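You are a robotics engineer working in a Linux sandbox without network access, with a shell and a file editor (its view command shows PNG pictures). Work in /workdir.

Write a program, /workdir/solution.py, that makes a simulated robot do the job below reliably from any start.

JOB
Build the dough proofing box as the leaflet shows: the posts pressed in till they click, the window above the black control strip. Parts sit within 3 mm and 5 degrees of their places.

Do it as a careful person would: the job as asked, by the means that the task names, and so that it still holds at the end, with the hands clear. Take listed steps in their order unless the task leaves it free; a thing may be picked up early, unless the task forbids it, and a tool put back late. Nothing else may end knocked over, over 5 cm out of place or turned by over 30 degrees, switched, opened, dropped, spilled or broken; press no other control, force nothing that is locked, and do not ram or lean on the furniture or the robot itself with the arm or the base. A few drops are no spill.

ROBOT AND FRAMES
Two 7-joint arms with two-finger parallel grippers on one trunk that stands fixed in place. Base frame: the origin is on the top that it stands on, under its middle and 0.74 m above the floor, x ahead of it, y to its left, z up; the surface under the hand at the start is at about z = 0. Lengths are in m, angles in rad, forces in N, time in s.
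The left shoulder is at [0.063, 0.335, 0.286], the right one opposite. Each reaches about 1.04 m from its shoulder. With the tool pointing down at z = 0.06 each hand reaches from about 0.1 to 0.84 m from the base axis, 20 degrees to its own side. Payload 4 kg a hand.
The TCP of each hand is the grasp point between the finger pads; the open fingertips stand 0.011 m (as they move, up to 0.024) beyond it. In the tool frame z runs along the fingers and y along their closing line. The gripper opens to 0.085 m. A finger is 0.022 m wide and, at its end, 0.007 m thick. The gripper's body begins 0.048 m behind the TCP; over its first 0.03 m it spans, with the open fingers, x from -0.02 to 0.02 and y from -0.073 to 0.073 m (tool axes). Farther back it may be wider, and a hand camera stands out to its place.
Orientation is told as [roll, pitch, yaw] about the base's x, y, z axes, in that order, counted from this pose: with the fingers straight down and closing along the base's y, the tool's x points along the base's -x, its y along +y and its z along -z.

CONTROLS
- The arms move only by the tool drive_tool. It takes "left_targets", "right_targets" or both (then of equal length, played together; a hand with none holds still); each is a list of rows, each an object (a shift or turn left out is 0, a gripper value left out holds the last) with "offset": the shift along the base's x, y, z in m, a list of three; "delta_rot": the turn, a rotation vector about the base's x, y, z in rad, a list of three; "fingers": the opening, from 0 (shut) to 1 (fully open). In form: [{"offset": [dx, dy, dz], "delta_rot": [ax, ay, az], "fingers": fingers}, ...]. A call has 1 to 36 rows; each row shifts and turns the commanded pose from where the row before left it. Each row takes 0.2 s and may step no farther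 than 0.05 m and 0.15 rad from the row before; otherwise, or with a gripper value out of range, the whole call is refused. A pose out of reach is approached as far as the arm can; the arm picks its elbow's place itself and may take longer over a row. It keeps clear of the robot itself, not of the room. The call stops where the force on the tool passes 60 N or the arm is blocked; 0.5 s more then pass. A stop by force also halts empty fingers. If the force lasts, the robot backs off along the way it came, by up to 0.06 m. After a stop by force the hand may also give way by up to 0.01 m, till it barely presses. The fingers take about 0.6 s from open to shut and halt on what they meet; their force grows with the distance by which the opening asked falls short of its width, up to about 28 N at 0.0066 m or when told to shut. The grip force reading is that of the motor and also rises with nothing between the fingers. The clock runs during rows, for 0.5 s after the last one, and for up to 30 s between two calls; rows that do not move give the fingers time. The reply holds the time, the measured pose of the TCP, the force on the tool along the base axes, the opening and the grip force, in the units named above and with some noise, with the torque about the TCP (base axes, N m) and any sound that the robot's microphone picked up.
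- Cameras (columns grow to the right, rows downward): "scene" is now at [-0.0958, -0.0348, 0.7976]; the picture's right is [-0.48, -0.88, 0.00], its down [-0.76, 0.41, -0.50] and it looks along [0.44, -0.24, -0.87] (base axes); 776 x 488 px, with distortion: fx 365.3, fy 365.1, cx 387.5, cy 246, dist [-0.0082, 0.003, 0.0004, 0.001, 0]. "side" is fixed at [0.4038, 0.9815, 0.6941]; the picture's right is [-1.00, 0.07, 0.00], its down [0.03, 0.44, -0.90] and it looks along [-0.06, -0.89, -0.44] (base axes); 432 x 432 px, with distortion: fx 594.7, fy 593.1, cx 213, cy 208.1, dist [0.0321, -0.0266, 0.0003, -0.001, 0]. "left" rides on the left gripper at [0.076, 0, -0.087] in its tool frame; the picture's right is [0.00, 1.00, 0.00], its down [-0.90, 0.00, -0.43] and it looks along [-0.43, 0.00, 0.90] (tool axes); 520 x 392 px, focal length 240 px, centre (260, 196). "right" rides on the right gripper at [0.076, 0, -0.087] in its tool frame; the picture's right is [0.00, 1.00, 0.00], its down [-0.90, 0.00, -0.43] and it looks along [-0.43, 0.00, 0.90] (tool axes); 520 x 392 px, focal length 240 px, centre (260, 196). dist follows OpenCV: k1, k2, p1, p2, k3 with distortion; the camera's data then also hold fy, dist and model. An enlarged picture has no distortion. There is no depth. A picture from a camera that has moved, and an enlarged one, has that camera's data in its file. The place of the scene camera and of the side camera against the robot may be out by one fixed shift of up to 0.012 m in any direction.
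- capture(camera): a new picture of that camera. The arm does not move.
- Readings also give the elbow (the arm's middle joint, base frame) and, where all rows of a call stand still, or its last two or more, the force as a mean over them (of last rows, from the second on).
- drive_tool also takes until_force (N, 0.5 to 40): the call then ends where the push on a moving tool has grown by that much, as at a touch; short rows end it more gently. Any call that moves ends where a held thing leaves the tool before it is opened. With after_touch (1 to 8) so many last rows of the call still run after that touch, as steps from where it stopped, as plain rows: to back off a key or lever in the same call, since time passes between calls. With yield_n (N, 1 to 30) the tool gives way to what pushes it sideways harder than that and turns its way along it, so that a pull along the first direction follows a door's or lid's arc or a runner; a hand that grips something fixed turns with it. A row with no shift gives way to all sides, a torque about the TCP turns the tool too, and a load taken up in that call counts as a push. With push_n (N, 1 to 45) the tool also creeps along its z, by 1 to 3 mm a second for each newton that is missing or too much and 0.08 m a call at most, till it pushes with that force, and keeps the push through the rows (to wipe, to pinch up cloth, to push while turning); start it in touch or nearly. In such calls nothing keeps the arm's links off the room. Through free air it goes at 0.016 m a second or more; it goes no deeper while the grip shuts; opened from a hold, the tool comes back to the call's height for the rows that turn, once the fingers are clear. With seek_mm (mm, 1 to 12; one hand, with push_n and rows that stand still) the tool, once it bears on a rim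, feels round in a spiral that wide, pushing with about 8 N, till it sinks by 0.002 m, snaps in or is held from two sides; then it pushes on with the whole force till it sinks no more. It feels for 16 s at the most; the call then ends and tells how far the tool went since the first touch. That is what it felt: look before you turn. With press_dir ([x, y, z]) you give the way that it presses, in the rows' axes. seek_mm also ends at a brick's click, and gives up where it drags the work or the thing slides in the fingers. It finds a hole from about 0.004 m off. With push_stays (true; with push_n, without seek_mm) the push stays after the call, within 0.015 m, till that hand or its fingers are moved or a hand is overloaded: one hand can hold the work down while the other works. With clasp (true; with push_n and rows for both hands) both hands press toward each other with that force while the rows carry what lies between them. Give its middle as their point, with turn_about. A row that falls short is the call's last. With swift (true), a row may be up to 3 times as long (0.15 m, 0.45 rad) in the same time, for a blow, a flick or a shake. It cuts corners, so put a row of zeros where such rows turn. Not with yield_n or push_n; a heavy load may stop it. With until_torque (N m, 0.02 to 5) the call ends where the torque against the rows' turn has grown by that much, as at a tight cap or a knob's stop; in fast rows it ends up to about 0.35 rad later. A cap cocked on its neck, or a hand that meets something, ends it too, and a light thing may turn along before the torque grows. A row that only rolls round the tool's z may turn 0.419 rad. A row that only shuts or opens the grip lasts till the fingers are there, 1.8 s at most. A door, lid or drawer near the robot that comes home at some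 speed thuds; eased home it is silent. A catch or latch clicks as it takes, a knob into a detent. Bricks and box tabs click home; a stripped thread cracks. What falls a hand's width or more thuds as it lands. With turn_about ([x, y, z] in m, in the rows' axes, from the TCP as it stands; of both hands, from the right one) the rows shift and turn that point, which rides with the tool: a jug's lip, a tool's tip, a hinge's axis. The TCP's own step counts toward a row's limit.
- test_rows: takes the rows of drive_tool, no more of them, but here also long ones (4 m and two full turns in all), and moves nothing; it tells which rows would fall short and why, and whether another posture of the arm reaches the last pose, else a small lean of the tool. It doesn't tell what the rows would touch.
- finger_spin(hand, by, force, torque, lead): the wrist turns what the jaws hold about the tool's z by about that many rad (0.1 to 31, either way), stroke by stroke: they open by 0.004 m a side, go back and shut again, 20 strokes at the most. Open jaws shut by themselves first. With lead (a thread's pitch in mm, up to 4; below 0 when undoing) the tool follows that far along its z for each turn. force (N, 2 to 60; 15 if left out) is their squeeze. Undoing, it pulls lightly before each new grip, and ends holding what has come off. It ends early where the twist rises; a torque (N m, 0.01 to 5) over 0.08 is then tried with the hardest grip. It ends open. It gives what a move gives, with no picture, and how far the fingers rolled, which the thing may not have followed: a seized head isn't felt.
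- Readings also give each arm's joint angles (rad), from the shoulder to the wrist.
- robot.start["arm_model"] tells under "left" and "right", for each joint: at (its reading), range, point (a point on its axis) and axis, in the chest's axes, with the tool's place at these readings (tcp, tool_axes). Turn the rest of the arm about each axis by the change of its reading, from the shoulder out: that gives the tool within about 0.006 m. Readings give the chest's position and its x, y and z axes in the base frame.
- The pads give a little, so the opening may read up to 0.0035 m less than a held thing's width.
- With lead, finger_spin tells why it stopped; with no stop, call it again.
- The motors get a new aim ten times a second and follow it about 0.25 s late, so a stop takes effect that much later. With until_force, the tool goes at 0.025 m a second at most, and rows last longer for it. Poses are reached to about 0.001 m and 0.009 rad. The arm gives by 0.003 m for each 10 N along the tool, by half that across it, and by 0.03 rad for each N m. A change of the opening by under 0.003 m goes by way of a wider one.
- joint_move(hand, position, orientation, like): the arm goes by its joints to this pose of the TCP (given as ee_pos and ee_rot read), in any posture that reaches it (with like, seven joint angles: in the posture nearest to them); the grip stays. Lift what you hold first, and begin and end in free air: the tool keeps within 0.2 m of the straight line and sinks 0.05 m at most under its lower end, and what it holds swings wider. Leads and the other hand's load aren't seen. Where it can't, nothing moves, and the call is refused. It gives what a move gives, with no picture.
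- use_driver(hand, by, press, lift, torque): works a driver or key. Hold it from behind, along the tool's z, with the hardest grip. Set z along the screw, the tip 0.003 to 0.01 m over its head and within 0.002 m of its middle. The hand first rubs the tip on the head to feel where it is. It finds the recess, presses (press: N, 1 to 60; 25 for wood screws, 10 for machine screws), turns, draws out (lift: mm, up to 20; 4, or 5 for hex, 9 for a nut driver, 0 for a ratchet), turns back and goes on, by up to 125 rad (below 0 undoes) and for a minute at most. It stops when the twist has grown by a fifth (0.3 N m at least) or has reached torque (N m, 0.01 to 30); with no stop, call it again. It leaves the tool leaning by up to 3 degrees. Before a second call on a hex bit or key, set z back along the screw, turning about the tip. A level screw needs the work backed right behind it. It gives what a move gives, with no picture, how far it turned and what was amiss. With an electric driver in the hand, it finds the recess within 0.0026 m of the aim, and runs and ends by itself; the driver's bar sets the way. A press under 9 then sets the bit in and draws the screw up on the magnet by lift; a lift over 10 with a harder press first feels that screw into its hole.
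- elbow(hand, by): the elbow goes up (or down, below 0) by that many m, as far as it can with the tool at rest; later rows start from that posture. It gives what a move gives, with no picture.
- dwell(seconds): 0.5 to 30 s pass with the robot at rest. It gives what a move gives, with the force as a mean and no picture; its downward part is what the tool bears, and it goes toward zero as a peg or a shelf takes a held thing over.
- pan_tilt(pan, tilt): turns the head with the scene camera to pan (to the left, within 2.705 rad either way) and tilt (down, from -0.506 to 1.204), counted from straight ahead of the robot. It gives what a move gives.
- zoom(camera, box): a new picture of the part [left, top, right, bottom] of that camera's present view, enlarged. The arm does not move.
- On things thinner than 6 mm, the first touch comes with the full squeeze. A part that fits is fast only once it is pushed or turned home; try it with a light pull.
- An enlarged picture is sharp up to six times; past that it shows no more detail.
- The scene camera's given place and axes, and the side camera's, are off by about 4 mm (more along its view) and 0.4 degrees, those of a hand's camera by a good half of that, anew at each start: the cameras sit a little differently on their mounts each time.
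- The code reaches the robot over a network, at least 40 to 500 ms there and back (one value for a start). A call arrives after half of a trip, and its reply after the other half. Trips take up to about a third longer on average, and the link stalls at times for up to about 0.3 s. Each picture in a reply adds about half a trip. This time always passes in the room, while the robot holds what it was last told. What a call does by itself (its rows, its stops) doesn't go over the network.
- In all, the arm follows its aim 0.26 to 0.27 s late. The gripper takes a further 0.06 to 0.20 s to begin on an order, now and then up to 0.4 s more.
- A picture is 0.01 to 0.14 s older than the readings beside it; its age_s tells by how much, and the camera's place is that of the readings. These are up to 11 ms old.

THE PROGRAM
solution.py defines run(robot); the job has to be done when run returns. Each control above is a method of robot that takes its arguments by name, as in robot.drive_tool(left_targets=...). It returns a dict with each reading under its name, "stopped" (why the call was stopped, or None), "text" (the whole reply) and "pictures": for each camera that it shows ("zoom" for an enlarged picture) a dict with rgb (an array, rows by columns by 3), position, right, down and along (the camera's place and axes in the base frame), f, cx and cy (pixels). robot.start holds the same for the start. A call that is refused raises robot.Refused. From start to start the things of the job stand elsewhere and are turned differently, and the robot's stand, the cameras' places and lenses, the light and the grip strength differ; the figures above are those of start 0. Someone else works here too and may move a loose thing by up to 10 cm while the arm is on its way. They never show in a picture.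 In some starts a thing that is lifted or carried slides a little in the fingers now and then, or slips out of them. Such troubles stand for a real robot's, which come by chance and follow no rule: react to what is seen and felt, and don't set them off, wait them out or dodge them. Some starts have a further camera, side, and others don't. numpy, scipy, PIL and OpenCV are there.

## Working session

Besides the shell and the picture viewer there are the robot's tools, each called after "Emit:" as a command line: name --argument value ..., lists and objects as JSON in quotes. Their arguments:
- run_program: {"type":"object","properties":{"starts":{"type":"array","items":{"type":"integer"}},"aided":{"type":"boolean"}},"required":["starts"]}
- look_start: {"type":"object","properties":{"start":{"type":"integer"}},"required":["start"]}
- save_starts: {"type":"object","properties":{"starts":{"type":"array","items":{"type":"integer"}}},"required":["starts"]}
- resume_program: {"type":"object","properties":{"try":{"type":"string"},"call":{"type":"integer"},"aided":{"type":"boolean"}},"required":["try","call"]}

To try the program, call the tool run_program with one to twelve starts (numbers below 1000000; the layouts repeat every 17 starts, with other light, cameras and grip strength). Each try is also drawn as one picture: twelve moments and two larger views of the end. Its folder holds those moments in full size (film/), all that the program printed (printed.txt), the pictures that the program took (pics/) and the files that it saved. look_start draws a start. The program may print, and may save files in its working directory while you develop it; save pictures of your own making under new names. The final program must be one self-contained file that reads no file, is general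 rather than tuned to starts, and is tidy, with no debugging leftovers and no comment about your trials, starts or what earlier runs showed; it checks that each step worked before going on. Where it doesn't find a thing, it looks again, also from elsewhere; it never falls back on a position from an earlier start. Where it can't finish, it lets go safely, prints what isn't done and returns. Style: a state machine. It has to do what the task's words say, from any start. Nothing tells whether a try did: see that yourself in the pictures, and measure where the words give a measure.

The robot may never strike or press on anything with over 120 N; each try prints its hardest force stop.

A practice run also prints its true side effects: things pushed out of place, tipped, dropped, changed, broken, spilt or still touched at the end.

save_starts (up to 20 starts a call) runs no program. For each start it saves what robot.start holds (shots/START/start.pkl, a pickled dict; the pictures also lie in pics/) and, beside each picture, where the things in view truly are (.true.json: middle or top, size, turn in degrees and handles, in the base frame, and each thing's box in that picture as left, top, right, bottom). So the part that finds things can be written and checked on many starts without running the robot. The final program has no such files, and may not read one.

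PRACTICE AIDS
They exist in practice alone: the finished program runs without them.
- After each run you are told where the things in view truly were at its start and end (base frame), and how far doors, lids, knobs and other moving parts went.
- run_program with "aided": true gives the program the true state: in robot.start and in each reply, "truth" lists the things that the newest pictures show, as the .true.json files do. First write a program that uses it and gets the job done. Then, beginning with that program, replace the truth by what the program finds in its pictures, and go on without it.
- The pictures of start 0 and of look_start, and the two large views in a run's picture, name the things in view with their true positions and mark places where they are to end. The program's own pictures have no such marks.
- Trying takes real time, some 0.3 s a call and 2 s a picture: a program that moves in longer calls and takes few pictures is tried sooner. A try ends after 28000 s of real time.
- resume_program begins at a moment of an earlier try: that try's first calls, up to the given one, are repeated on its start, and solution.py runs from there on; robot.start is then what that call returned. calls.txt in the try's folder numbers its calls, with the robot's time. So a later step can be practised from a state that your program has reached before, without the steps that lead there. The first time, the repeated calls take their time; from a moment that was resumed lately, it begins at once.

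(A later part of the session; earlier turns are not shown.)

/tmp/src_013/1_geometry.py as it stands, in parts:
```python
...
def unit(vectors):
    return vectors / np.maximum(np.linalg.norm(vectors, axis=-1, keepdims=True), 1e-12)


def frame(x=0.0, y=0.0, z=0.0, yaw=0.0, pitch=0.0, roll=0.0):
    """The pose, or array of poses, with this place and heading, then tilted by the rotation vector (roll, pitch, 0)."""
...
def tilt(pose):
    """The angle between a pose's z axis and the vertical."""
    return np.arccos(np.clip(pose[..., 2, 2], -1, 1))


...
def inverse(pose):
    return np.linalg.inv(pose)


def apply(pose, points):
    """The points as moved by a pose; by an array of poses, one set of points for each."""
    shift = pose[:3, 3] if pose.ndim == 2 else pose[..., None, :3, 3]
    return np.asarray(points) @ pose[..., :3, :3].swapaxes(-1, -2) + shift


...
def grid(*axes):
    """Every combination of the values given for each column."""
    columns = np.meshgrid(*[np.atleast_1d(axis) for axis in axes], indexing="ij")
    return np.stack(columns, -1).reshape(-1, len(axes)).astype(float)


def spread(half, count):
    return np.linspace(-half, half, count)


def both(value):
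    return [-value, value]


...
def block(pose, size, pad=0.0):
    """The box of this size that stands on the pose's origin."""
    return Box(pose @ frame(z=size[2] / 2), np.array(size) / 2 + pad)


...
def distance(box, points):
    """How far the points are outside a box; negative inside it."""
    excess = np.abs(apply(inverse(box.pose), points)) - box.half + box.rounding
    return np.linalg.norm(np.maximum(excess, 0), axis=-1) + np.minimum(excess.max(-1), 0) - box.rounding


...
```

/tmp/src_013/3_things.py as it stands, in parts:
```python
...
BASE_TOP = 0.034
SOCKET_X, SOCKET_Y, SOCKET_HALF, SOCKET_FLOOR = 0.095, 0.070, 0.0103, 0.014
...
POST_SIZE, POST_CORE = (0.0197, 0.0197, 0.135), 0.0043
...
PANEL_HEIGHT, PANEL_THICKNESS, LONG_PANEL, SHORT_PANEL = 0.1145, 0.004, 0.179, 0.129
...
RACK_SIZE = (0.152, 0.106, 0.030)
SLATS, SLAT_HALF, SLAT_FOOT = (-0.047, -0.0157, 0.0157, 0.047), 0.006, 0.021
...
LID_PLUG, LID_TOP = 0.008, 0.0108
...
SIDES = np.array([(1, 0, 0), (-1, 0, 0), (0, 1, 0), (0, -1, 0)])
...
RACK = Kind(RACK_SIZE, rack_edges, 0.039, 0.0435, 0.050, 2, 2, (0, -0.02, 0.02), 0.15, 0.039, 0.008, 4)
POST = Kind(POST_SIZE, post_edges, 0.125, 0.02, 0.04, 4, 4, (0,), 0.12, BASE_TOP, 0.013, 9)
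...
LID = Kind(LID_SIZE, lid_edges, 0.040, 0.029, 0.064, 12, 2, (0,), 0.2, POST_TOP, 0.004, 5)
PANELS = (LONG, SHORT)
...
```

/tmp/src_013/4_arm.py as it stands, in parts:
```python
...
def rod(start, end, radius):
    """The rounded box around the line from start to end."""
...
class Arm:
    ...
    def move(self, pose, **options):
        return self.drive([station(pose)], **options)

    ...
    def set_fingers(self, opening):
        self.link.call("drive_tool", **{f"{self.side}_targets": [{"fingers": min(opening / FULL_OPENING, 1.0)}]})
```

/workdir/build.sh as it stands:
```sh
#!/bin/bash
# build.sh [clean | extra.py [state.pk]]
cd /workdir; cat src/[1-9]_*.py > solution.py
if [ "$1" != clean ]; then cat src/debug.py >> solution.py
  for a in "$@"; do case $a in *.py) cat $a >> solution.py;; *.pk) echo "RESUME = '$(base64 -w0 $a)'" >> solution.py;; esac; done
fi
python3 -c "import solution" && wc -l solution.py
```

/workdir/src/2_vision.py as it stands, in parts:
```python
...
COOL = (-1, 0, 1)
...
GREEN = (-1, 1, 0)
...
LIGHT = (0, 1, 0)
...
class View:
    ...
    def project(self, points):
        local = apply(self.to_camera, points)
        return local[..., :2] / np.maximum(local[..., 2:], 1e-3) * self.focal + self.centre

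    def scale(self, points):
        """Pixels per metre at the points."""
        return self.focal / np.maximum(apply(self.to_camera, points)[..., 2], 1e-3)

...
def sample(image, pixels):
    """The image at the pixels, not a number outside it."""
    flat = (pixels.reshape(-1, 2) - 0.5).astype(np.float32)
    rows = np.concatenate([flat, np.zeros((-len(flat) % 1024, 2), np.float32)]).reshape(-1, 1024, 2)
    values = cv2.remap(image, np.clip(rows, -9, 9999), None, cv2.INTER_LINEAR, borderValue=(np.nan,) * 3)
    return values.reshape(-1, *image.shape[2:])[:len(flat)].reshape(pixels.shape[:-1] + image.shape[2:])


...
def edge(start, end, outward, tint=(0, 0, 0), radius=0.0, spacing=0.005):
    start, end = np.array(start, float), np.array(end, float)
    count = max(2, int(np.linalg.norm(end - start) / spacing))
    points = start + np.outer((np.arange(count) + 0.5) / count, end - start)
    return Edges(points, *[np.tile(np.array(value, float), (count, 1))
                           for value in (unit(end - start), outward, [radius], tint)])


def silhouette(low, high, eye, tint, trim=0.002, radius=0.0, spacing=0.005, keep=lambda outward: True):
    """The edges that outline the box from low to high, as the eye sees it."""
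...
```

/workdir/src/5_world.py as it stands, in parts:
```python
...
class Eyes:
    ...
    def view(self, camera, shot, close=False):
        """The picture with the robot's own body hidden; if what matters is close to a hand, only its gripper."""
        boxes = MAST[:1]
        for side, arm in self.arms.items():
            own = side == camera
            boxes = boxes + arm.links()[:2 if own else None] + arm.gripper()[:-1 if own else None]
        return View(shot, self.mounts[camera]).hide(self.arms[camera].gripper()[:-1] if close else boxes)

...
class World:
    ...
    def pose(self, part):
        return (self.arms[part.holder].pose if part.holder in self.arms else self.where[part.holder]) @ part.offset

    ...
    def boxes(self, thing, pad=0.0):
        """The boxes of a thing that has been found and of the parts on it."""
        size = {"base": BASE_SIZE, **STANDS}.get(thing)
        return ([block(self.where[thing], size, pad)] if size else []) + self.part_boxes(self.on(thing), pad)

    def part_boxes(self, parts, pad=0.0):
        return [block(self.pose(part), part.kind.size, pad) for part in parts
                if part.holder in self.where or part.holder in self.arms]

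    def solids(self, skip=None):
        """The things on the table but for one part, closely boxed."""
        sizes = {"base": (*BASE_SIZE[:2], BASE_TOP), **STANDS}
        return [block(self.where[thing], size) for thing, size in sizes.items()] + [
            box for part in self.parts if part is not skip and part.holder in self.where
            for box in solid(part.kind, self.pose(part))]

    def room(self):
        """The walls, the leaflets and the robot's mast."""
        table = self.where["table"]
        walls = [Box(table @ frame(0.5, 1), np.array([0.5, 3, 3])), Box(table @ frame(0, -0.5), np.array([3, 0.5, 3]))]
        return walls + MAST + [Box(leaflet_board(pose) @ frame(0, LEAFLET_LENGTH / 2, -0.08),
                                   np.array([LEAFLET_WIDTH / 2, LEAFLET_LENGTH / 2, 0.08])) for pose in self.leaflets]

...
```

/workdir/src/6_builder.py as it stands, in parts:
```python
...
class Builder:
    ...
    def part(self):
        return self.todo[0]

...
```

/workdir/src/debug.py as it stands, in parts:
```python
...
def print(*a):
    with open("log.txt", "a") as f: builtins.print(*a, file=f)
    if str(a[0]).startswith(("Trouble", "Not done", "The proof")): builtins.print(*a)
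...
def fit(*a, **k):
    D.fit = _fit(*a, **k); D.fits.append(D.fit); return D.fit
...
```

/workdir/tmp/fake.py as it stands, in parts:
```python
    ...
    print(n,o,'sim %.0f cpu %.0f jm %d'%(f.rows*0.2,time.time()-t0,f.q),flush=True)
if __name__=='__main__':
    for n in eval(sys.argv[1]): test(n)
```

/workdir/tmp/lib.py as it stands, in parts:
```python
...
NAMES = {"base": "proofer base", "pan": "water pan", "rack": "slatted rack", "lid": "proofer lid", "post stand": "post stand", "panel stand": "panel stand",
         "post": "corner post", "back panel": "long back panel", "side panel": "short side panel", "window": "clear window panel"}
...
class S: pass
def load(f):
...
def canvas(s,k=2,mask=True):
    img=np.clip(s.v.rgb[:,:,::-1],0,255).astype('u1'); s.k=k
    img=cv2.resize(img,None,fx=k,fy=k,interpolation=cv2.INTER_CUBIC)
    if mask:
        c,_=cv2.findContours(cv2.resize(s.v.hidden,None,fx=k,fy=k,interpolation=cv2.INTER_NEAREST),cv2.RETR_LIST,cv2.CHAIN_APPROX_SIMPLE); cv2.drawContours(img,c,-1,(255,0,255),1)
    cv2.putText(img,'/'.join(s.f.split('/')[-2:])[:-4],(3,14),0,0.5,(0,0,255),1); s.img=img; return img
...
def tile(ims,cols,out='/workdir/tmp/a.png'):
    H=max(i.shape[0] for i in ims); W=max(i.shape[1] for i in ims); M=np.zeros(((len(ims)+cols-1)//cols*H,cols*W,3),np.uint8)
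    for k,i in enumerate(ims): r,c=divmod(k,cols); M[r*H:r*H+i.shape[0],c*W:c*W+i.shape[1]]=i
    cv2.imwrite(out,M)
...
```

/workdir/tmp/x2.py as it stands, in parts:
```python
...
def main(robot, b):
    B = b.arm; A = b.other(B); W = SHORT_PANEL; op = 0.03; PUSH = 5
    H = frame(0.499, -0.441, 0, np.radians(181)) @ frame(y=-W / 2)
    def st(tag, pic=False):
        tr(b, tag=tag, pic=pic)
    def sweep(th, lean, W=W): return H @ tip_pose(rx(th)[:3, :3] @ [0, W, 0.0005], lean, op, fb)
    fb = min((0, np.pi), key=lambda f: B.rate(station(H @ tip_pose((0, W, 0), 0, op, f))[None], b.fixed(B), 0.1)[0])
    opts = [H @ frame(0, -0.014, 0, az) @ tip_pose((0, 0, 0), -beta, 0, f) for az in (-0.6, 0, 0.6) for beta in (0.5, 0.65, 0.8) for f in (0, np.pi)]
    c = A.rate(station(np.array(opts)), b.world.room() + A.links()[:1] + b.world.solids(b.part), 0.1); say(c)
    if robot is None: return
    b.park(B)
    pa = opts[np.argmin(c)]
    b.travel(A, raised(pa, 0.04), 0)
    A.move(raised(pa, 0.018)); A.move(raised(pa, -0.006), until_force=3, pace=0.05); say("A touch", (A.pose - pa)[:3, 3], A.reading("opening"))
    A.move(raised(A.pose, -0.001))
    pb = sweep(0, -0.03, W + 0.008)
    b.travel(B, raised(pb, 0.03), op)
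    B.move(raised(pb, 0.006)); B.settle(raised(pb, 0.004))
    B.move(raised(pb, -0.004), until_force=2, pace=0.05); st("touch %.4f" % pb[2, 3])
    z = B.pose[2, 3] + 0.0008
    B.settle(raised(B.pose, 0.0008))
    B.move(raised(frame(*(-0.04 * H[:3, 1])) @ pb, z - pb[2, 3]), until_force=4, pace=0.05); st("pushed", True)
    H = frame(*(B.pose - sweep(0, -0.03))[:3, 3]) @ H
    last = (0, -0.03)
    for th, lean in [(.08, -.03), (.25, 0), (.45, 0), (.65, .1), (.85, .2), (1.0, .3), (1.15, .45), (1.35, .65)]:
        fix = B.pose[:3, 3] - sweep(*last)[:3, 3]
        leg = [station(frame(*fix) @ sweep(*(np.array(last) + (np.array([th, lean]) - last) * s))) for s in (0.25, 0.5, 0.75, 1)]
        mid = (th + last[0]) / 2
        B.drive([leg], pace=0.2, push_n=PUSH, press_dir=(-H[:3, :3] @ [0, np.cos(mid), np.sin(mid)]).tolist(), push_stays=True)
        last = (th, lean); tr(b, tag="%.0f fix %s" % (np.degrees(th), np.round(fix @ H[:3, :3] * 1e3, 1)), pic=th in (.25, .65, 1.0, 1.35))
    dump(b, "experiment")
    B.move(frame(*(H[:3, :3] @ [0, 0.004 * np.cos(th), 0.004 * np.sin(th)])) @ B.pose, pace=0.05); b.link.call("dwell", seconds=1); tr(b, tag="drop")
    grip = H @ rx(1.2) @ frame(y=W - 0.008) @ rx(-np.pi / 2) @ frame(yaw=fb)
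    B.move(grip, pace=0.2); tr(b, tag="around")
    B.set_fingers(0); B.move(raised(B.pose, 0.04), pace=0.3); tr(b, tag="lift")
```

Emit:
resume_program --try "016_start52" --call 236 --aided true

```text
start 52: the program ran to its end; ended at 529 s after 36 calls; force stops 0; side effects: proof side1 is still touched; picture: runs/025_start52/film.png
truly, at the start (base frame, m): proofer base middle [0.314, -0.047, 0.02], turned 127.0 degrees; water pan middle [0.313, -0.541, 0.008], turned -102.0 degrees; slatted rack middle [0.553, -0.348, 0.015], turned -136.0 degrees; proofer lid middle [0.27, -0.321, 0.019], turned 7.0 degrees; clear window panel middle [0.205, 0.246, 0.065], turned -90.0 degrees; short side panel middle [0.247, 0.246, 0.065], turned -90.0 degrees; short side panel middle [0.289, 0.246, 0.065], turned -90.0 degrees; long back panel middle [0.331, 0.245, 0.065], turned -90.0 degrees; corner post middle [0.428, 0.32, 0.076], turned -75.0 degrees; corner post middle [0.442, 0.267, 0.076], turned -75.0 degrees; corner post middle [0.456, 0.213, 0.076], turned -75.0 degrees; corner post middle [0.471, 0.16, 0.076], turned -75.0 degrees; post stand middle [0.449, 0.24, 0.013], turned -75.0 degrees; leaflet middle [0.644, -0.007, 0.133], turned -92.0 degrees; crank knob middle [0.469, 0.45, 0.021], turned 90.0 degrees; panel stand middle [0.268, 0.246, 0.015], turned -90.0 degrees
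truly, at the end (base frame, m): proofer base middle [0.314, -0.047, 0.02], turned 127.0 degrees; water pan middle [0.314, -0.047, 0.042], turned -53.0 degrees; slatted rack middle [0.314, -0.046, 0.049], turned -53.0 degrees; proofer lid middle [0.27, -0.321, 0.019], turned 7.0 degrees; clear window panel middle [0.204, 0.246, 0.065], turned -90.0 degrees; short side panel middle [0.246, 0.246, 0.065], turned -90.0 degrees; short side panel middle [0.499, -0.384, 0.063], turned 91.0 degrees; long back panel middle [0.258, -0.09, 0.091], turned -53.0 degrees; corner post middle [0.201, -0.013, 0.082], turned -53.0 degrees; corner post middle [0.315, -0.165, 0.082], turned -53.0 degrees; corner post middle [0.313, 0.071, 0.082], turned -53.0 degrees; corner post middle [0.427, -0.081, 0.082], turned -143.0 degrees; leaflet middle [0.644, -0.007, 0.133], turned -92.0 degrees
[   inf    inf    inf    inf    inf    inf 0.6012 0.0475 1.6371 0.1379    inf 1.4192 0.2167 0.2789 0.1965 0.3039 0.1016 0.4723]
A touch [ 0.0001  0.001  -0.0011] 0.0
touch 0.0235 ([0.499, -0.441, 0.002], 91.0, 90, [0.0, 0.004]) | hand [ 0.5001 -0.5335  0.0243  0.0136 -0.002  -0.029 ] op 0.0299 F [0.3, 0.2, -0.2] hand): the force on the tool changed
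pushed ([0.499, -0.43, 0.003], 91.0, 90, [0.0, 0.006]) | hand [ 0.5007 -0.5084  0.0249  0.0217  0.005  -0.038 ] op 0.0303 F [0.0, -1.7, -0.5]  hand): the force on the tool change
5 fix [0. 0. 0.] ([0.499, -0.43, 0.003], 91.0, 90, [0.0, 0.006]) | hand [ 0.5009 -0.5059  0.0353  0.0196  0.003  -0.028 ] op 0.0308 F [-0.1, -2.6, -0.2] 
14 fix [-0.2 -2.   0.1] ([0.5, -0.428, 0.02], 91.0, 90, [0.0, 0.04]) | hand [ 0.5004 -0.4989  0.0562  0.0156 -0.003   0.003 ] op 0.031 F [-0.2, -3.2, 0.5] 
26 fix [ 0.1 -6.1  0. ] ([0.5, -0.428, 0.02], 91.0, 90, [0.0, 0.04]) | hand [ 0.5004 -0.4858  0.0799  0.0176 -0.003   0.003 ] op 0.0315 F [0.2, -2.9, 0.8] 
37 fix [ -0.1 -10.2  -0.4] ([0.5, -0.415, 0.042], 91.0, 90, [0.0, 0.084]) | hand [ 0.5007 -0.4703  0.097   0.0175  0.002   0.094 ] op 0.0321 F [-0.5, -3.2, 2.7] 
49 fix [ -0.7 -14.3  -3. ] ([0.5, -0.415, 0.042], 91.0, 90, [0.0, 0.084]) | hand [ 0.5001 -0.4501  0.1108  0.0197 -0.001   0.197 ] op 0.0329 F [-0.8, -3.0, 3.1] 
57 fix [ -0.4 -18.8  -5.6] ([0.5, -0.402, 0.056], 91.0, 90, [0.0, 0.111]) | hand [ 0.4999 -0.4347  0.1177  0.0196  0.      0.306 ] op 0.0334 F [1.1, -1.5, 3.0] 
66 fix [ -0.5 -20.3  -7.7] ([0.5, -0.402, 0.056], 91.0, 90, [0.0, 0.111]) | hand [ 0.4998 -0.4176  0.1206  0.0186  0.      0.45  ] op 0.034 F [-0.7, -2.9, 3.4] 
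77 fix [ -0.7 -22.4  -9.8] ([0.499, -0.383, 0.063], 91.0, 90, [0.0, 0.126]) | hand [ 0.4997 -0.3982  0.1261  0.0133  0.0011  0.632 ] op 0.0357 F [-0.3, -5.4, 7.4] 
drop ([0.5, -0.375, 0.064], 91.0, 90, [0.0, 0.129]) | hand [ 0.5001 -0.3963  0.1334  0.0156  0.      0.651 ] op 0.0321 F [-0.48, -2.31, 5.31] 
around ([0.5, -0.39, 0.061], 91.0, 90, [0.0, 0.123]) | hand [ 0.4997 -0.4026  0.1136  0.0206  0.      0.365 ] op 0.0352 F [0.5, -2.1, 3.5] 
lift ([0.499, -0.384, 0.063], 91.0, 90, [0.0, 0.127]) | hand [ 0.4989 -0.4026  0.1249  0.0211 -0.0031  0.365 ] op 0.0368 F [0.4, -0.5, 0.0] hand): the held thing left the tool;
```

```bash
cd /workdir; python3 - <<'EOF'
s=open('tmp/x2.py').read()
s=s.replace("op = 0.03; PUSH = 5","op = 0.0; PUSH = 4").replace("sweep(0, -0.03","sweep(0, 0").replace("(0, -0.03)","(0, 0)").replace("(.08, -.03)","(.08, 0)")
s=s.replace("B.move(frame(*(H[:3, :3] @ [0, 0.004 * np.cos(th), 0.004 * np.sin(th)])) @ B.pose, pace=0.05);","B.set_fingers(0.036);")
s=s.replace("(1.35, .65)]","(1.33, .72)]").replace("1.0, 1.35))","1.0, 1.33))")
open('tmp/x2.py','w').write(s)
EOF
./build.sh tmp/x2.py runs/016_start52/s236_experiment.pk
```

```text
1743 solution.py
```

Emit:
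resume_program --try "016_start52" --call 236 --aided true

```text
start 52: the program ran to its end; ended at 525 s after 36 calls; force stops 0; side effects: proof side1 is still touched; picture: runs/026_start52/film.png
truly, at the start (base frame, m): proofer base middle [0.314, -0.047, 0.02], turned 127.0 degrees; water pan middle [0.313, -0.541, 0.008], turned -102.0 degrees; slatted rack middle [0.553, -0.348, 0.015], turned -136.0 degrees; proofer lid middle [0.27, -0.321, 0.019], turned 7.0 degrees; clear window panel middle [0.205, 0.246, 0.065], turned -90.0 degrees; short side panel middle [0.247, 0.246, 0.065], turned -90.0 degrees; short side panel middle [0.289, 0.246, 0.065], turned -90.0 degrees; long back panel middle [0.331, 0.245, 0.065], turned -90.0 degrees; corner post middle [0.428, 0.32, 0.076], turned -75.0 degrees; corner post middle [0.442, 0.267, 0.076], turned -75.0 degrees; corner post middle [0.456, 0.213, 0.076], turned -75.0 degrees; corner post middle [0.471, 0.16, 0.076], turned -75.0 degrees; post stand middle [0.449, 0.24, 0.013], turned -75.0 degrees; leaflet middle [0.644, -0.007, 0.133], turned -92.0 degrees; crank knob middle [0.469, 0.45, 0.021], turned 90.0 degrees; panel stand middle [0.268, 0.246, 0.015], turned -90.0 degrees
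truly, at the end (base frame, m): proofer base middle [0.314, -0.047, 0.02], turned 127.0 degrees; water pan middle [0.314, -0.047, 0.042], turned -53.0 degrees; slatted rack middle [0.314, -0.046, 0.049], turned -53.0 degrees; proofer lid middle [0.27, -0.321, 0.019], turned 7.0 degrees; clear window panel middle [0.204, 0.246, 0.065], turned -90.0 degrees; short side panel middle [0.246, 0.246, 0.065], turned -90.0 degrees; short side panel middle [0.498, -0.397, 0.1], turned 91.0 degrees; long back panel middle [0.258, -0.09, 0.091], turned -53.0 degrees; corner post middle [0.201, -0.013, 0.082], turned -53.0 degrees; corner post middle [0.315, -0.165, 0.082], turned -53.0 degrees; corner post middle [0.313, 0.071, 0.082], turned -53.0 degrees; corner post middle [0.427, -0.081, 0.082], turned -143.0 degrees; leaflet middle [0.644, -0.007, 0.133], turned -92.0 degrees
[   inf    inf    inf    inf    inf    inf 0.6012 0.0475 1.6371 0.1379    inf 1.4192 0.2167 0.2789 0.1965 0.3039 0.1016 0.4723]
A touch [-0.0001  0.0008 -0.0011] 0.0
touch 0.0245 ([0.499, -0.441, 0.002], 91.0, 90, [0.0, 0.004]) | hand [ 0.4995 -0.5191  0.0237  0.0136 -0.     -0.004 ] op 0.0 F [-1.2, -0.1, 1.3] hand): the force on the tool changed
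pushed ([0.499, -0.432, 0.002], 91.0, 90, [0.0, 0.004]) | hand [ 0.5003 -0.5023  0.0249  0.0226 -0.     -0.004 ] op 0.0 F [0.0, 1.0, 0.0]  hand): the force on the tool change
5 fix [0. 0. 0.] ([0.499, -0.432, 0.002], 91.0, 90, [0.0, 0.004]) | hand [ 0.5002 -0.4999  0.0355  0.0126 -0.002  -0.    ] op 0.0 F [-0.5, -3.1, -0.3] 
14 fix [ 0.1 -1.9  0.3] ([0.5, -0.427, 0.018], 91.0, 90, [0.0, 0.036]) | hand [ 0.5005 -0.4958  0.0569  0.0176 -0.002  -0.005 ] op 0.0 F [-0.2, -2.4, 1.0] 
26 fix [-0.3 -2.4  0.1] ([0.5, -0.427, 0.018], 91.0, 90, [0.0, 0.036]) | hand [ 0.5005 -0.4864  0.0816  0.0136  0.005  -0.    ] op 0.0 F [0.2, -3.1, 0.6] 
37 fix [-0.5 -2.8  0.6] ([0.5, -0.416, 0.041], 91.0, 90, [0.0, 0.082]) | hand [ 0.4999 -0.4749  0.1031  0.0179 -0.005   0.103 ] op 0.0 F [-0.3, -3.8, 2.9] 
49 fix [-0.1 -3.2  1. ] ([0.5, -0.416, 0.041], 91.0, 90, [0.0, 0.082]) | hand [ 0.5003 -0.4589  0.1216  0.0178 -0.002   0.197 ] op 0.0 F [0.2, -2.8, 2.9] 
57 fix [-0.8 -3.8  1.6] ([0.5, -0.4, 0.056], 91.0, 90, [0.0, 0.113]) | hand [ 0.4999 -0.4455  0.1324  0.0199 -0.002   0.304 ] op 0.0 F [-0.2, -1.9, 2.8] 
66 fix [-0.6 -3.9  2. ] ([0.5, -0.4, 0.056], 91.0, 90, [0.0, 0.113]) | hand [ 0.4999 -0.431   0.1399  0.0182  0.0062  0.45  ] op 0.0 F [-0.3, -1.5, 3.7] 
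76 fix [-0.8 -4.4  2.5] ([0.499, -0.382, 0.064], 92.0, 90, [0.0, 0.128]) | hand [ 0.5014 -0.4081  0.1453  0.03   -0.0098  0.726 ] op 0.0 F [0.4, -1.3, 3.8] 
drop ([0.498, -0.39, 0.063], 92.0, 90, [0.0, 0.125]) | hand [ 0.5007 -0.4084  0.1434  0.0315 -0.0055  0.726 ] op 0.0359 F [-0.02, -0.2, -0.12] 
around ([0.498, -0.402, 0.057], 91.0, 90, [0.0, 0.114]) | hand [ 0.498  -0.4161  0.1097  0.0082  0.002   0.366 ] op 0.0359 F [0.2, -0.4, -0.4] 
lift ([0.498, -0.397, 0.1], 91.0, 90, [0.039, 0.161]) | hand [ 0.4981 -0.4166  0.1502  0.0082  0.002   0.367 ] op 0.004 F [0.1, -0.2, -0.7]
```

```bash
cd /workdir; ls runs/*/v*lost* | sed 's/runs.//' | awk -F/ '{a[$1]=a[$1]" "substr($2,2,3); n[$1]=$2} END{for(k in a) print k,n[k],a[k]}' | sort; cat > tmp/t.py <<'EOF'
exec(open('/workdir/tmp/lib.py').read())
fs=sorted(glob.glob('runs/012_start41/v*lost*'))+sorted(glob.glob('runs/013_start54/v*lost*'))
ims=[]
for f in fs:
    s=load(f)
    if s.d['camera']!='scene' and s.v.focal>300: ims.append(canvas(s,1))
    print(f[-40:],round(s.v.focal),[ (t['centre'],t['yaw'],t['tilt']) for t in s.T if 'post' in t['name'] and t['tilt']>5])
tile(ims[:2]+ims[-2:],2)
EOF
python3 tmp/t.py | tail -4
```

```text
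010_start5 v048_pan_lost_scene.pkl  027 029 030 045 047 048
011_start2 v305_window_lost_scene.pkl  302 304 305
011_start9 v039_pan_lost_scene.pkl  036 038 039
012_start36 v267_post4_lost_scene.pkl  241 245 246 250 251 254 255 258 259 263 264 267
012_start38 v368_window_lost_scene.pkl  343 348 349 352 353 356 357 360 361 364 365 368
012_start41 v204_post3_lost_scene.pkl  179 183 184 187 188 191 192 196 197 200 201 204
012_start45 v166_rack_lost_scene.pkl  065 069 070 074 075 078 079 082 083 087 088 090 091 104 108 109 112 113 116 117 120 121 124 125 127 128 141 145 146 149 150 153 154 157 158 161 162 165 166
012_start46 v425_window_lost_scene.pkl  039 043 044 047 048 051 052 056 057 060 061 063 064 066 082 087 088 091 092 095 096 099 100 104 105 107 108 110 401 405 406 409 410 413 414 417 418 421 422 425
013_start36 v254_sidepanel1_lost_scene.pkl  231 235 236 239 240 243 244 247 248 251 252 254
013_start43 v109_rack_lost_left.pkl  061 065 066 069 070 073 074 077 078 081 082 085 086 089 091 096 098 102 104 107 109
013_start54 v177_post3_lost_scene.pkl  152 156 157 160 161 164 165 168 169 173 174 177
013_start55 v066_pan_lost_right.pkl  039 044 045 048 049 052 053 056 057 060 061 063 064 066
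uns/013_start54/v169_post3_lost_left.pkl 462 []
uns/013_start54/v173_post3_lost_left.pkl 240 []
uns/013_start54/v174_post3_lost_left.pkl 434 []
ns/013_start54/v177_post3_lost_scene.pkl 307 []
```

View /workdir/tmp/a.png

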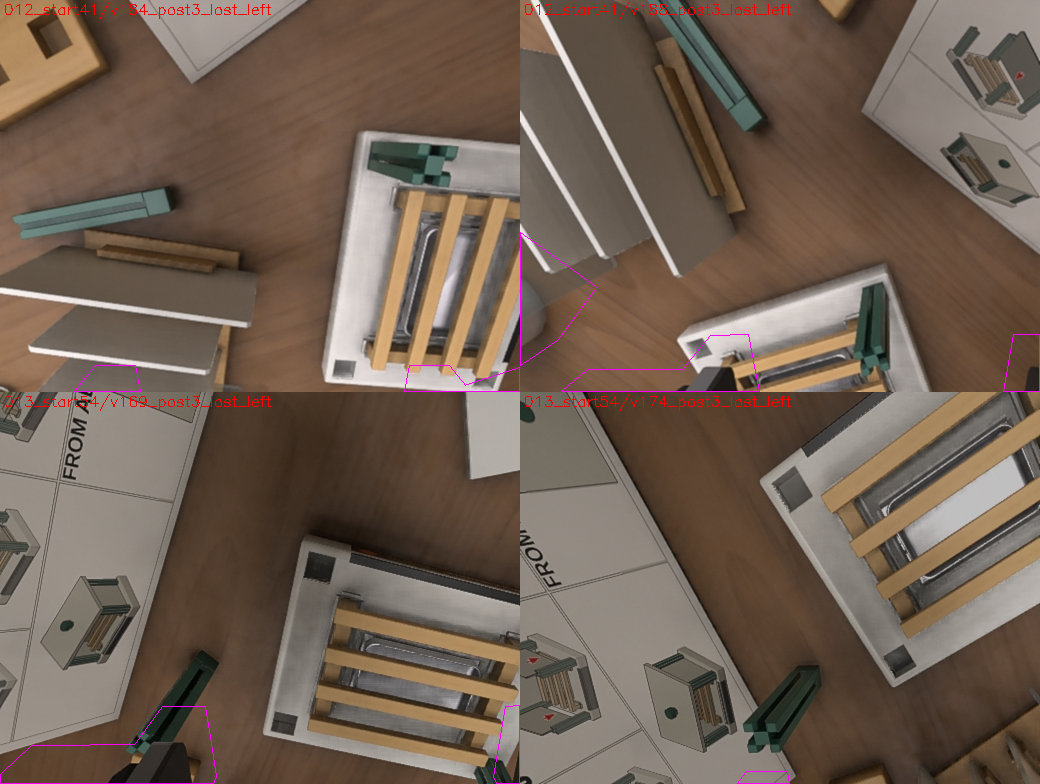

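```bash
cd /workdir; cat > tmp/loc.py <<'EOF'
class Sketch:
    """The straight strokes in a view, and how far each pixel is from a stroke of each slant."""
    SLANTS = 12

    def __init__(self, view):
        self.view = view
        detector = cv2.createLineSegmentDetector(cv2.LSD_REFINE_STD, 0.8, 0.6, 1.0)
        found = [np.zeros((0, 2, 2))]
        for tint, gain in ((LIGHT, 70), (COOL, 120), (GREEN, 120)):
            image = np.log(view.rgb + 8) @ np.array(tint, np.float32)
            lines = detector.detect(np.uint8(np.clip(128 + gain * (image - (image.max() + image.min()) / 2), 0, 255)))[0]
            found += [] if lines is None else [lines.reshape(-1, 2, 2) + 0.5]
        strokes = np.concatenate(found)
        length = np.linalg.norm(strokes[:, 1] - strokes[:, 0], axis=1)
        shown = sample(np.float32(view.hidden), strokes.mean(1)) == 0
        self.strokes, strokes = strokes[shown & (length > 18)], strokes[shown & (length > 7)]
        canvas = np.ones((self.SLANTS, *view.hidden.shape), np.uint8)
        for stroke, slant in zip(np.int32(strokes), self.slant(strokes[:, 1] - strokes[:, 0])):
            for index in (np.floor(slant), np.ceil(slant)):
                cv2.line(canvas[int(index) % self.SLANTS], *stroke, 0)
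        self.distance = np.array([cv2.distanceTransform(layer, cv2.DIST_L2, 3) for layer in canvas])
        self.distance[:, view.hidden > 0] = np.nan

    def slant(self, directions):
        return np.arctan2(directions[..., 1], directions[..., 0]) * self.SLANTS / np.pi

    def rays(self):
        """The directions from the eye to both ends of each long stroke."""
        local = np.concatenate([(self.strokes - self.view.centre) / self.view.focal, np.ones((len(self.strokes), 2, 1))], -1)
        return local @ self.view.to_camera[:3, :3]

    def agreement(self, wires, slack, count):
        """From 0 to 1, how well strokes follow that many points on each wire; not a number where they can't be seen."""
        shares = (np.arange(count)[:, None] + 0.5) / count
        ends = self.view.project(wires)
        points = wires[..., :1, :] * (1 - shares) + wires[..., 1:, :] * shares
        pixels = np.int32(np.clip(self.view.project(points), -1, 9999))
        size = np.array(self.view.hidden.shape[::-1])
        column, row = np.moveaxis(np.clip(pixels, 0, size - 1), -1, 0)
        slant = np.int32(np.round(self.slant(ends[..., 1, :] - ends[..., 0, :])))[..., None] % self.SLANTS
        miss = self.distance[slant, row, column] / (1.5 + slack * self.view.scale(points))
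        return np.where(((pixels >= 0) & (pixels < size)).all(-1), np.maximum(1 - miss ** 2, 0), np.nan)


def agreed(sketches, wires, slack, count):
    """The mean agreement of the sketches with each wire."""
    return np.mean([np.nan_to_num(sketch.agreement(wires, slack, count), nan=0.3).mean(-1) for sketch in sketches], 0)


def space_lines(sketches, known, most=60):
    """The edges in space that the sketches agree on best, but for those on the known boxes."""
    lines = []
    for first, second in itertools.combinations(sketches, 2):
        rays, others = first.rays(), second.rays()
        normals = unit(np.cross(others[:, 0], others[:, 1]))
        slope = np.einsum("ses,tk->ste".replace("ses", "sek"), rays, normals)
        depth = (normals @ (second.view.eye - first.view.eye))[:, None] / np.where(np.abs(slope) < 0.05, np.inf, slope)
        ends = first.view.eye + rays[:, None] * depth[..., None]
        stroke, other = np.nonzero(((ends[..., 2] > -0.005) & (ends[..., 2] < 0.22) & (depth > 0.05)).all(-1))
        ends, target = ends[stroke, other], second.strokes[other]
        along = target[:, 1] - target[:, 0]
        share = ((second.view.project(ends) - target[:, :1]) @ along[..., None])[..., 0] / (along ** 2).sum(1)[:, None]
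        overlap = np.ptp(np.clip(share, 0, 1), axis=1) / np.maximum(np.ptp(share, axis=1), 1)
        lines.append(ends[overlap > 0.5])
    lines = np.concatenate(lines)
    length = np.linalg.norm(lines[:, 1] - lines[:, 0], axis=1)
    fresh = np.min([distance(box, lines).max(1) for box in known], 0) > 0.003
    lines, length = (values[fresh & (length > 0.03) & (length < 0.24)] for values in (lines, length))
    merit = agreed(sketches, lines, 0, 8) + np.minimum(length, 0.1)
    return distinct(lines, merit, lambda line, kept: np.linalg.norm(kept.mean(1) - line.mean(0), axis=1) < 0.008, most)


def distinct(items, merit, alike, most):
    """The best items, leaving out those that are like a better one."""
    items, kept = items[np.argsort(-merit)], []
    while len(items) and len(kept) < most:
        kept.append(items[0])
        items = items[~alike(items[0], items)]
    return np.array(kept).reshape(-1, *items.shape[1:])


def guesses(sketches, wires, known, twins, most=10):
    """The likeliest poses of a wire frame: those that lay one of its wires on an edge in space."""
    lines = space_lines(sketches, known)
    spins = frame(yaw=np.arange(-np.pi, np.pi, np.pi / 36))
    poses = [np.zeros((0, 4, 4))]
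    for wire in wires[(wires.sum(1)[:, :2] >= 0).all(1)]:
        length = np.linalg.norm(wire[1] - wire[0])
        for line in np.concatenate([lines, lines[:, ::-1]]):
            spare = length - np.linalg.norm(line[1] - line[0])
            if spare > -0.01:
                slides = frame(z=spread(max(spare, 0) / 2, 1 + int(np.clip(spare / 0.008, 0, 2))))
                poses.append((rod(*line, 0).pose @ slides[:, None] @ spins @ inverse(rod(*wire, 0).pose)).reshape(-1, 4, 4))
    poses = np.concatenate(poses)
    placed = apply(poses, wires.reshape(-1, 3))
    possible = placed[..., 2].min(1) > -0.006
    for box in twins:
        possible &= distance(box, placed.mean(1)) > 0.008
    poses, placed = poses[possible], placed[possible].reshape(-1, *wires.shape)
    weight = np.sqrt(np.linalg.norm(wires[:, 1] - wires[:, 0], axis=1))
    merit = agreed(sketches, placed, 0.004, 4) @ weight / weight.sum()
    middle = wires.mean((0, 1))
    D.merit = np.sort(merit)[::-1]; D.lines = lines
    return distinct(poses, merit, lambda pose, rest: np.linalg.norm(apply(rest, [middle])[:, 0] - apply(pose, middle), axis=1) < 0.01, most)


def ring(corners):
    return np.stack([corners, np.roll(corners, 1, 0)], 1)


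def rectangle(size, height):
    return np.array([(1, 1, 0), (1, -1, 0), (-1, -1, 0), (-1, 1, 0)]) * size / 2 + [0, 0, height]


def wires_of(kind):
    if kind in PANELS:
        return ring(grid(both(kind.size[0] / 2), 0, (0, PANEL_HEIGHT))[[0, 1, 3, 2]])
    if kind is POST:
        ends = [rectangle(POST_SIZE, z) for z in (0, POST_SIZE[2])]
        return np.concatenate([np.stack(ends, 1), *map(ring, ends)])
    if kind is RACK:
        return np.concatenate([ring(rectangle((RACK_SIZE[0], 2 * SLAT_HALF, 0), RACK_SIZE[2]) + [0, y, 0]) for y in SLATS])
    return ring(rectangle(kind.size, LID_TOP if kind is LID else kind.size[2]))


def loose_post_edges(eye):
    """A post seen from any side: its outline, and the grooves that end at its foot."""
    half, top, foot = POST_SIZE[0] / 2, POST_SIZE[2], BASE_TOP - SOCKET_FLOOR
    edges = silhouette((-half, -half, 0), (half, half, top), eye, GREEN, spacing=0.002)
    for side in SIDES[SIDES @ unit(eye - [0, 0, top / 2]) > 0.4]:
        across = np.cross(side, (0, 0, 1))
        edges += [edge(half * side + sign * POST_CORE * across + [0, 0, foot], half * side + sign * POST_CORE * across + [0, 0, top],
                       sign * across, spacing=0.004) for sign in both(1)]
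    return edges
EOF
cat > tmp/tl.py <<'EOF'
exec(open('/workdir/tmp/lib.py').read())
D=S()
if not 'Sketch' in globals(): exec(open('/workdir/tmp/loc.py').read())
CASES=[('012_start41',180,202),('013_start54',153,175),('012_start46',402,423),('013_start36',232,253),('013_start43',62,83),('012_start46',40,62),('012_start46',83,106),('013_start55',40,62),('012_start45',66,89),('012_start45',105,126),('012_start45',142,163),('012_start36',242,265),('012_start38',344,366)]
def case(k,wide=True):
    r,a,b=CASES[k]
    L=[load(f) for f in sorted(glob.glob('/workdir/runs/%s/v*lost*'%r)) if a<=int(os.path.basename(f)[1:4])<=b]
    return [s for s in L if s.d['camera']!='scene' and (s.v.focal<260)==wide]
def truth(L):
    n=NAMES[L[0].part.name.rstrip(' 1234')]; T={}
    for s in L:
        for t in s.T:
            if t['name']==n: T[tuple(t['centre'])]=(t['centre'],t['yaw'],t['tilt'])
    return list(T.values())
if __name__=='__main__':
  ims=[]
  for k in eval(sys.argv[1]):
    L=case(k); s=L[-1]; w=s.w; part=s.part; kind=part.kind; w.where.pop(part.name,None); t0=time.time()
    sk=[Sketch(x.v) for x in L]; t1=time.time()
    known=w.solids(part)+w.room(); twins=[b for p in w.parts if p is not part and (p.kind is kind or p.kind in PANELS and kind in PANELS) for b in w.part_boxes([p])]
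    G=guesses(sk,wires_of(kind),known,twins); t2=time.time()
    model=loose_post_edges if kind is POST else kind.edges; c=frame(z=kind.size[2]/2)
    F=[fit([x.v for x in L],model,lambda v,_: g@c@frame(*v)@inverse(c),(0.005,)*3+(0.1,)*3,(0.006,0.003,0.0015),w.solids(part)) for g in G[:5]]
    T=truth(L)
    print(k,CASES[k][0],part.name,len(L),[len(x.strokes) for x in sk],len(D.merit),'%.2f'%D.merit[0],'t %.1f %.1f %.1f'%(t1-t0,t2-t1,time.time()-t2))
    for f in sorted(F,key=lambda f:-f.support)[:3]:
        m=(f.pose@c)[:3,3]; t=min(T,key=lambda t:np.linalg.norm(m-t[0])) if T else None
        print('    #%d %.2f/%d'%([x is f for x in F].index(True),f.support,f.count),m,'tilt %.0f'%np.degrees(tilt(f.pose)),t and (np.round((t[0]-m)*1e3,1),t[1:]))
    s=L[0]; canvas(s,1)
    for l in D.lines: P=np.clip(s.v.project(l),-9999,9999).astype(int); cv2.line(s.img,tuple(P[0]),tuple(P[1]),(0,255,255),1)
    wire(s,block(max(F,key=lambda f:f.support).pose,kind.size)); ims.append(s.img)
  tile(ims,3)
EOF
python3 tmp/tl.py "range(6)"
```

```text
0 012_start41 post 3 5 [222, 266, 247, 199, 171] 16216 0.69 t 0.4 1.5 1.0
    #2 0.60/502 [0.405 0.305 0.01 ] tilt 91 (array([-0.1, -2. , -0.4]), (-12.0, 90))
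    #4 0.40/328 [0.406 0.304 0.019] tilt 91 (array([-1.2, -0.6, -9.3]), (-12.0, 90))
    #3 0.39/236 [0.265 0.065 0.058] tilt 90 (array([92.3,  0.3, 23.7]), (153.0, 0))
1 013_start54 post 3 5 [243, 290, 228, 232, 254] 14174 0.72 t 0.4 1.4 1.0
    #2 0.75/591 [0.483 0.096 0.068] tilt 0 (array([-1.8, -0.1,  0.3]), (159.0, 0))
    #1 0.59/181 [0.323 0.027 0.05 ] tilt 89 (array([-113.6,   53. ,   32.2]), (-82.0, 0))
    #4 0.51/124 [0.306 0.025 0.05 ] tilt 90 (array([-96.9,  55.4,  32. ]), (-82.0, 0))
2 012_start46 window 5 [213, 236, 182, 195, 171] 39904 0.74 t 0.3 1.4 1.3
    #4 0.50/363 [ 0.269 -0.447  0.099] tilt 3 (array([-116.1,   95.1,  -28.6]), (143.0, 90))
    #0 0.48/354 [ 0.282 -0.454  0.096] tilt 1 (array([-129.4,  102.2,  -26.2]), (143.0, 90))
    #3 0.48/260 [ 0.273 -0.467  0.096] tilt 163 (array([-119.9,  115.1,  -26.1]), (143.0, 90))
3 013_start36 side panel 1 5 [232, 191, 184, 201, 180] 35386 0.92 t 0.3 1.2 1.1
    #0 0.79/431 [0.36  0.428 0.065] tilt 4 (array([ 0.2,  0.4, -0.5]), (-81.0, 4))
    #1 0.70/397 [0.36  0.428 0.067] tilt 4 (array([ 0.1,  0.4, -2.1]), (-81.0, 4))
    #2 0.63/315 [0.361 0.421 0.058] tilt 90 (array([-1. ,  7.3,  6.7]), (-81.0, 4))
4 013_start43 rack 5 [177, 186, 184, 159, 185] 68775 0.93 t 0.2 5.7 0.7
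    #0 0.97/1163 [ 0.404 -0.233  0.053] tilt 1 (array([0.4, 0.5, 1.1]), (96.0, 0))
    #1 0.97/1163 [ 0.404 -0.233  0.053] tilt 0 (array([0.4, 0.6, 1.1]), (96.0, 0))
    #3 0.97/1107 [ 0.404 -0.233  0.053] tilt 1 (array([0.4, 0.5, 1.1]), (96.0, 0))
5 012_start46 pan 5 [114, 90, 117, 72, 119] 9470 0.95 t 0.2 0.2 1.2
    #4 0.61/273 [ 0.313 -1.049  0.026] tilt 176 (array([ -0.2,   2. , -17.7]), (-87.0, 0))
    #1 0.60/272 [ 0.312 -1.048  0.01 ] tilt 3 (array([ 0.5,  1.1, -2.4]), (-87.0, 0))
    #0 0.52/236 [ 0.309 -1.048 -0.003] tilt 22 (array([ 3.9,  1.5, 10.9]), (-87.0, 0))
```

View /workdir/tmp/a.png

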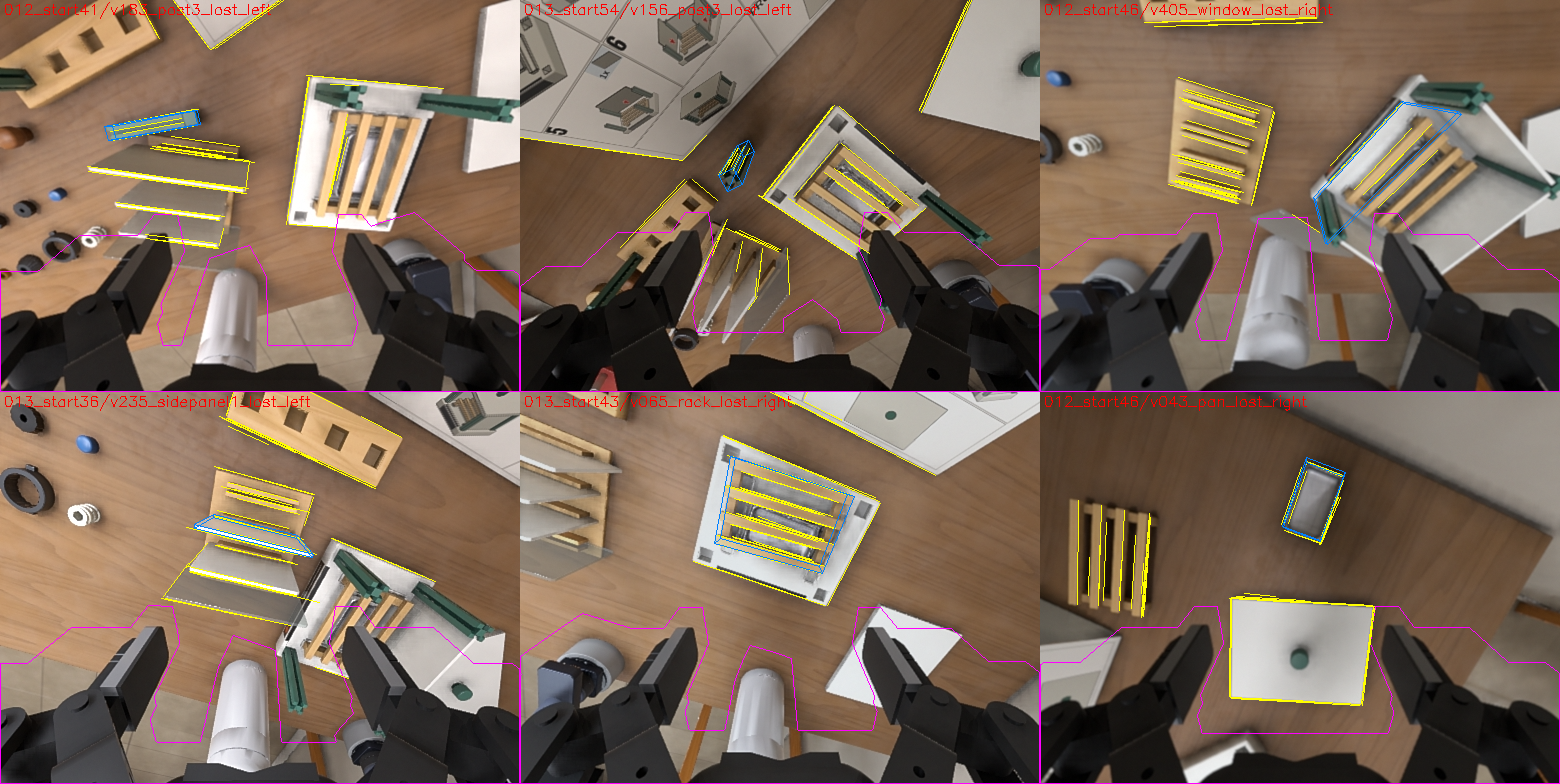

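```bash
cd /workdir; cat > tmp/t.py <<'EOF'
__name__='x'
exec(open('/workdir/tmp/tl.py').read())
L=case(2); ims=[]
for s in L:
    canvas(s,1); k=Sketch(s.v); p=s.v.project(np.array([0.153,-0.352,0.07])); 
    x0,y0=np.clip(p.astype(int)-[90,90],0,[340,212]); a=cv2.resize(s.img[y0:y0+180,x0:x0+180],None,fx=1.7,fy=1.7,interpolation=cv2.INTER_CUBIC); b=a.copy()
    for l in k.strokes: P=((l-[x0,y0])*1.7).astype(int); cv2.line(b,tuple(P[0]),tuple(P[1]),(0,255,255),1)
    ims.append(np.vstack([a,b]))
tile(ims,5)
EOF
python3 tmp/t.py
```

```text
(no output)
```

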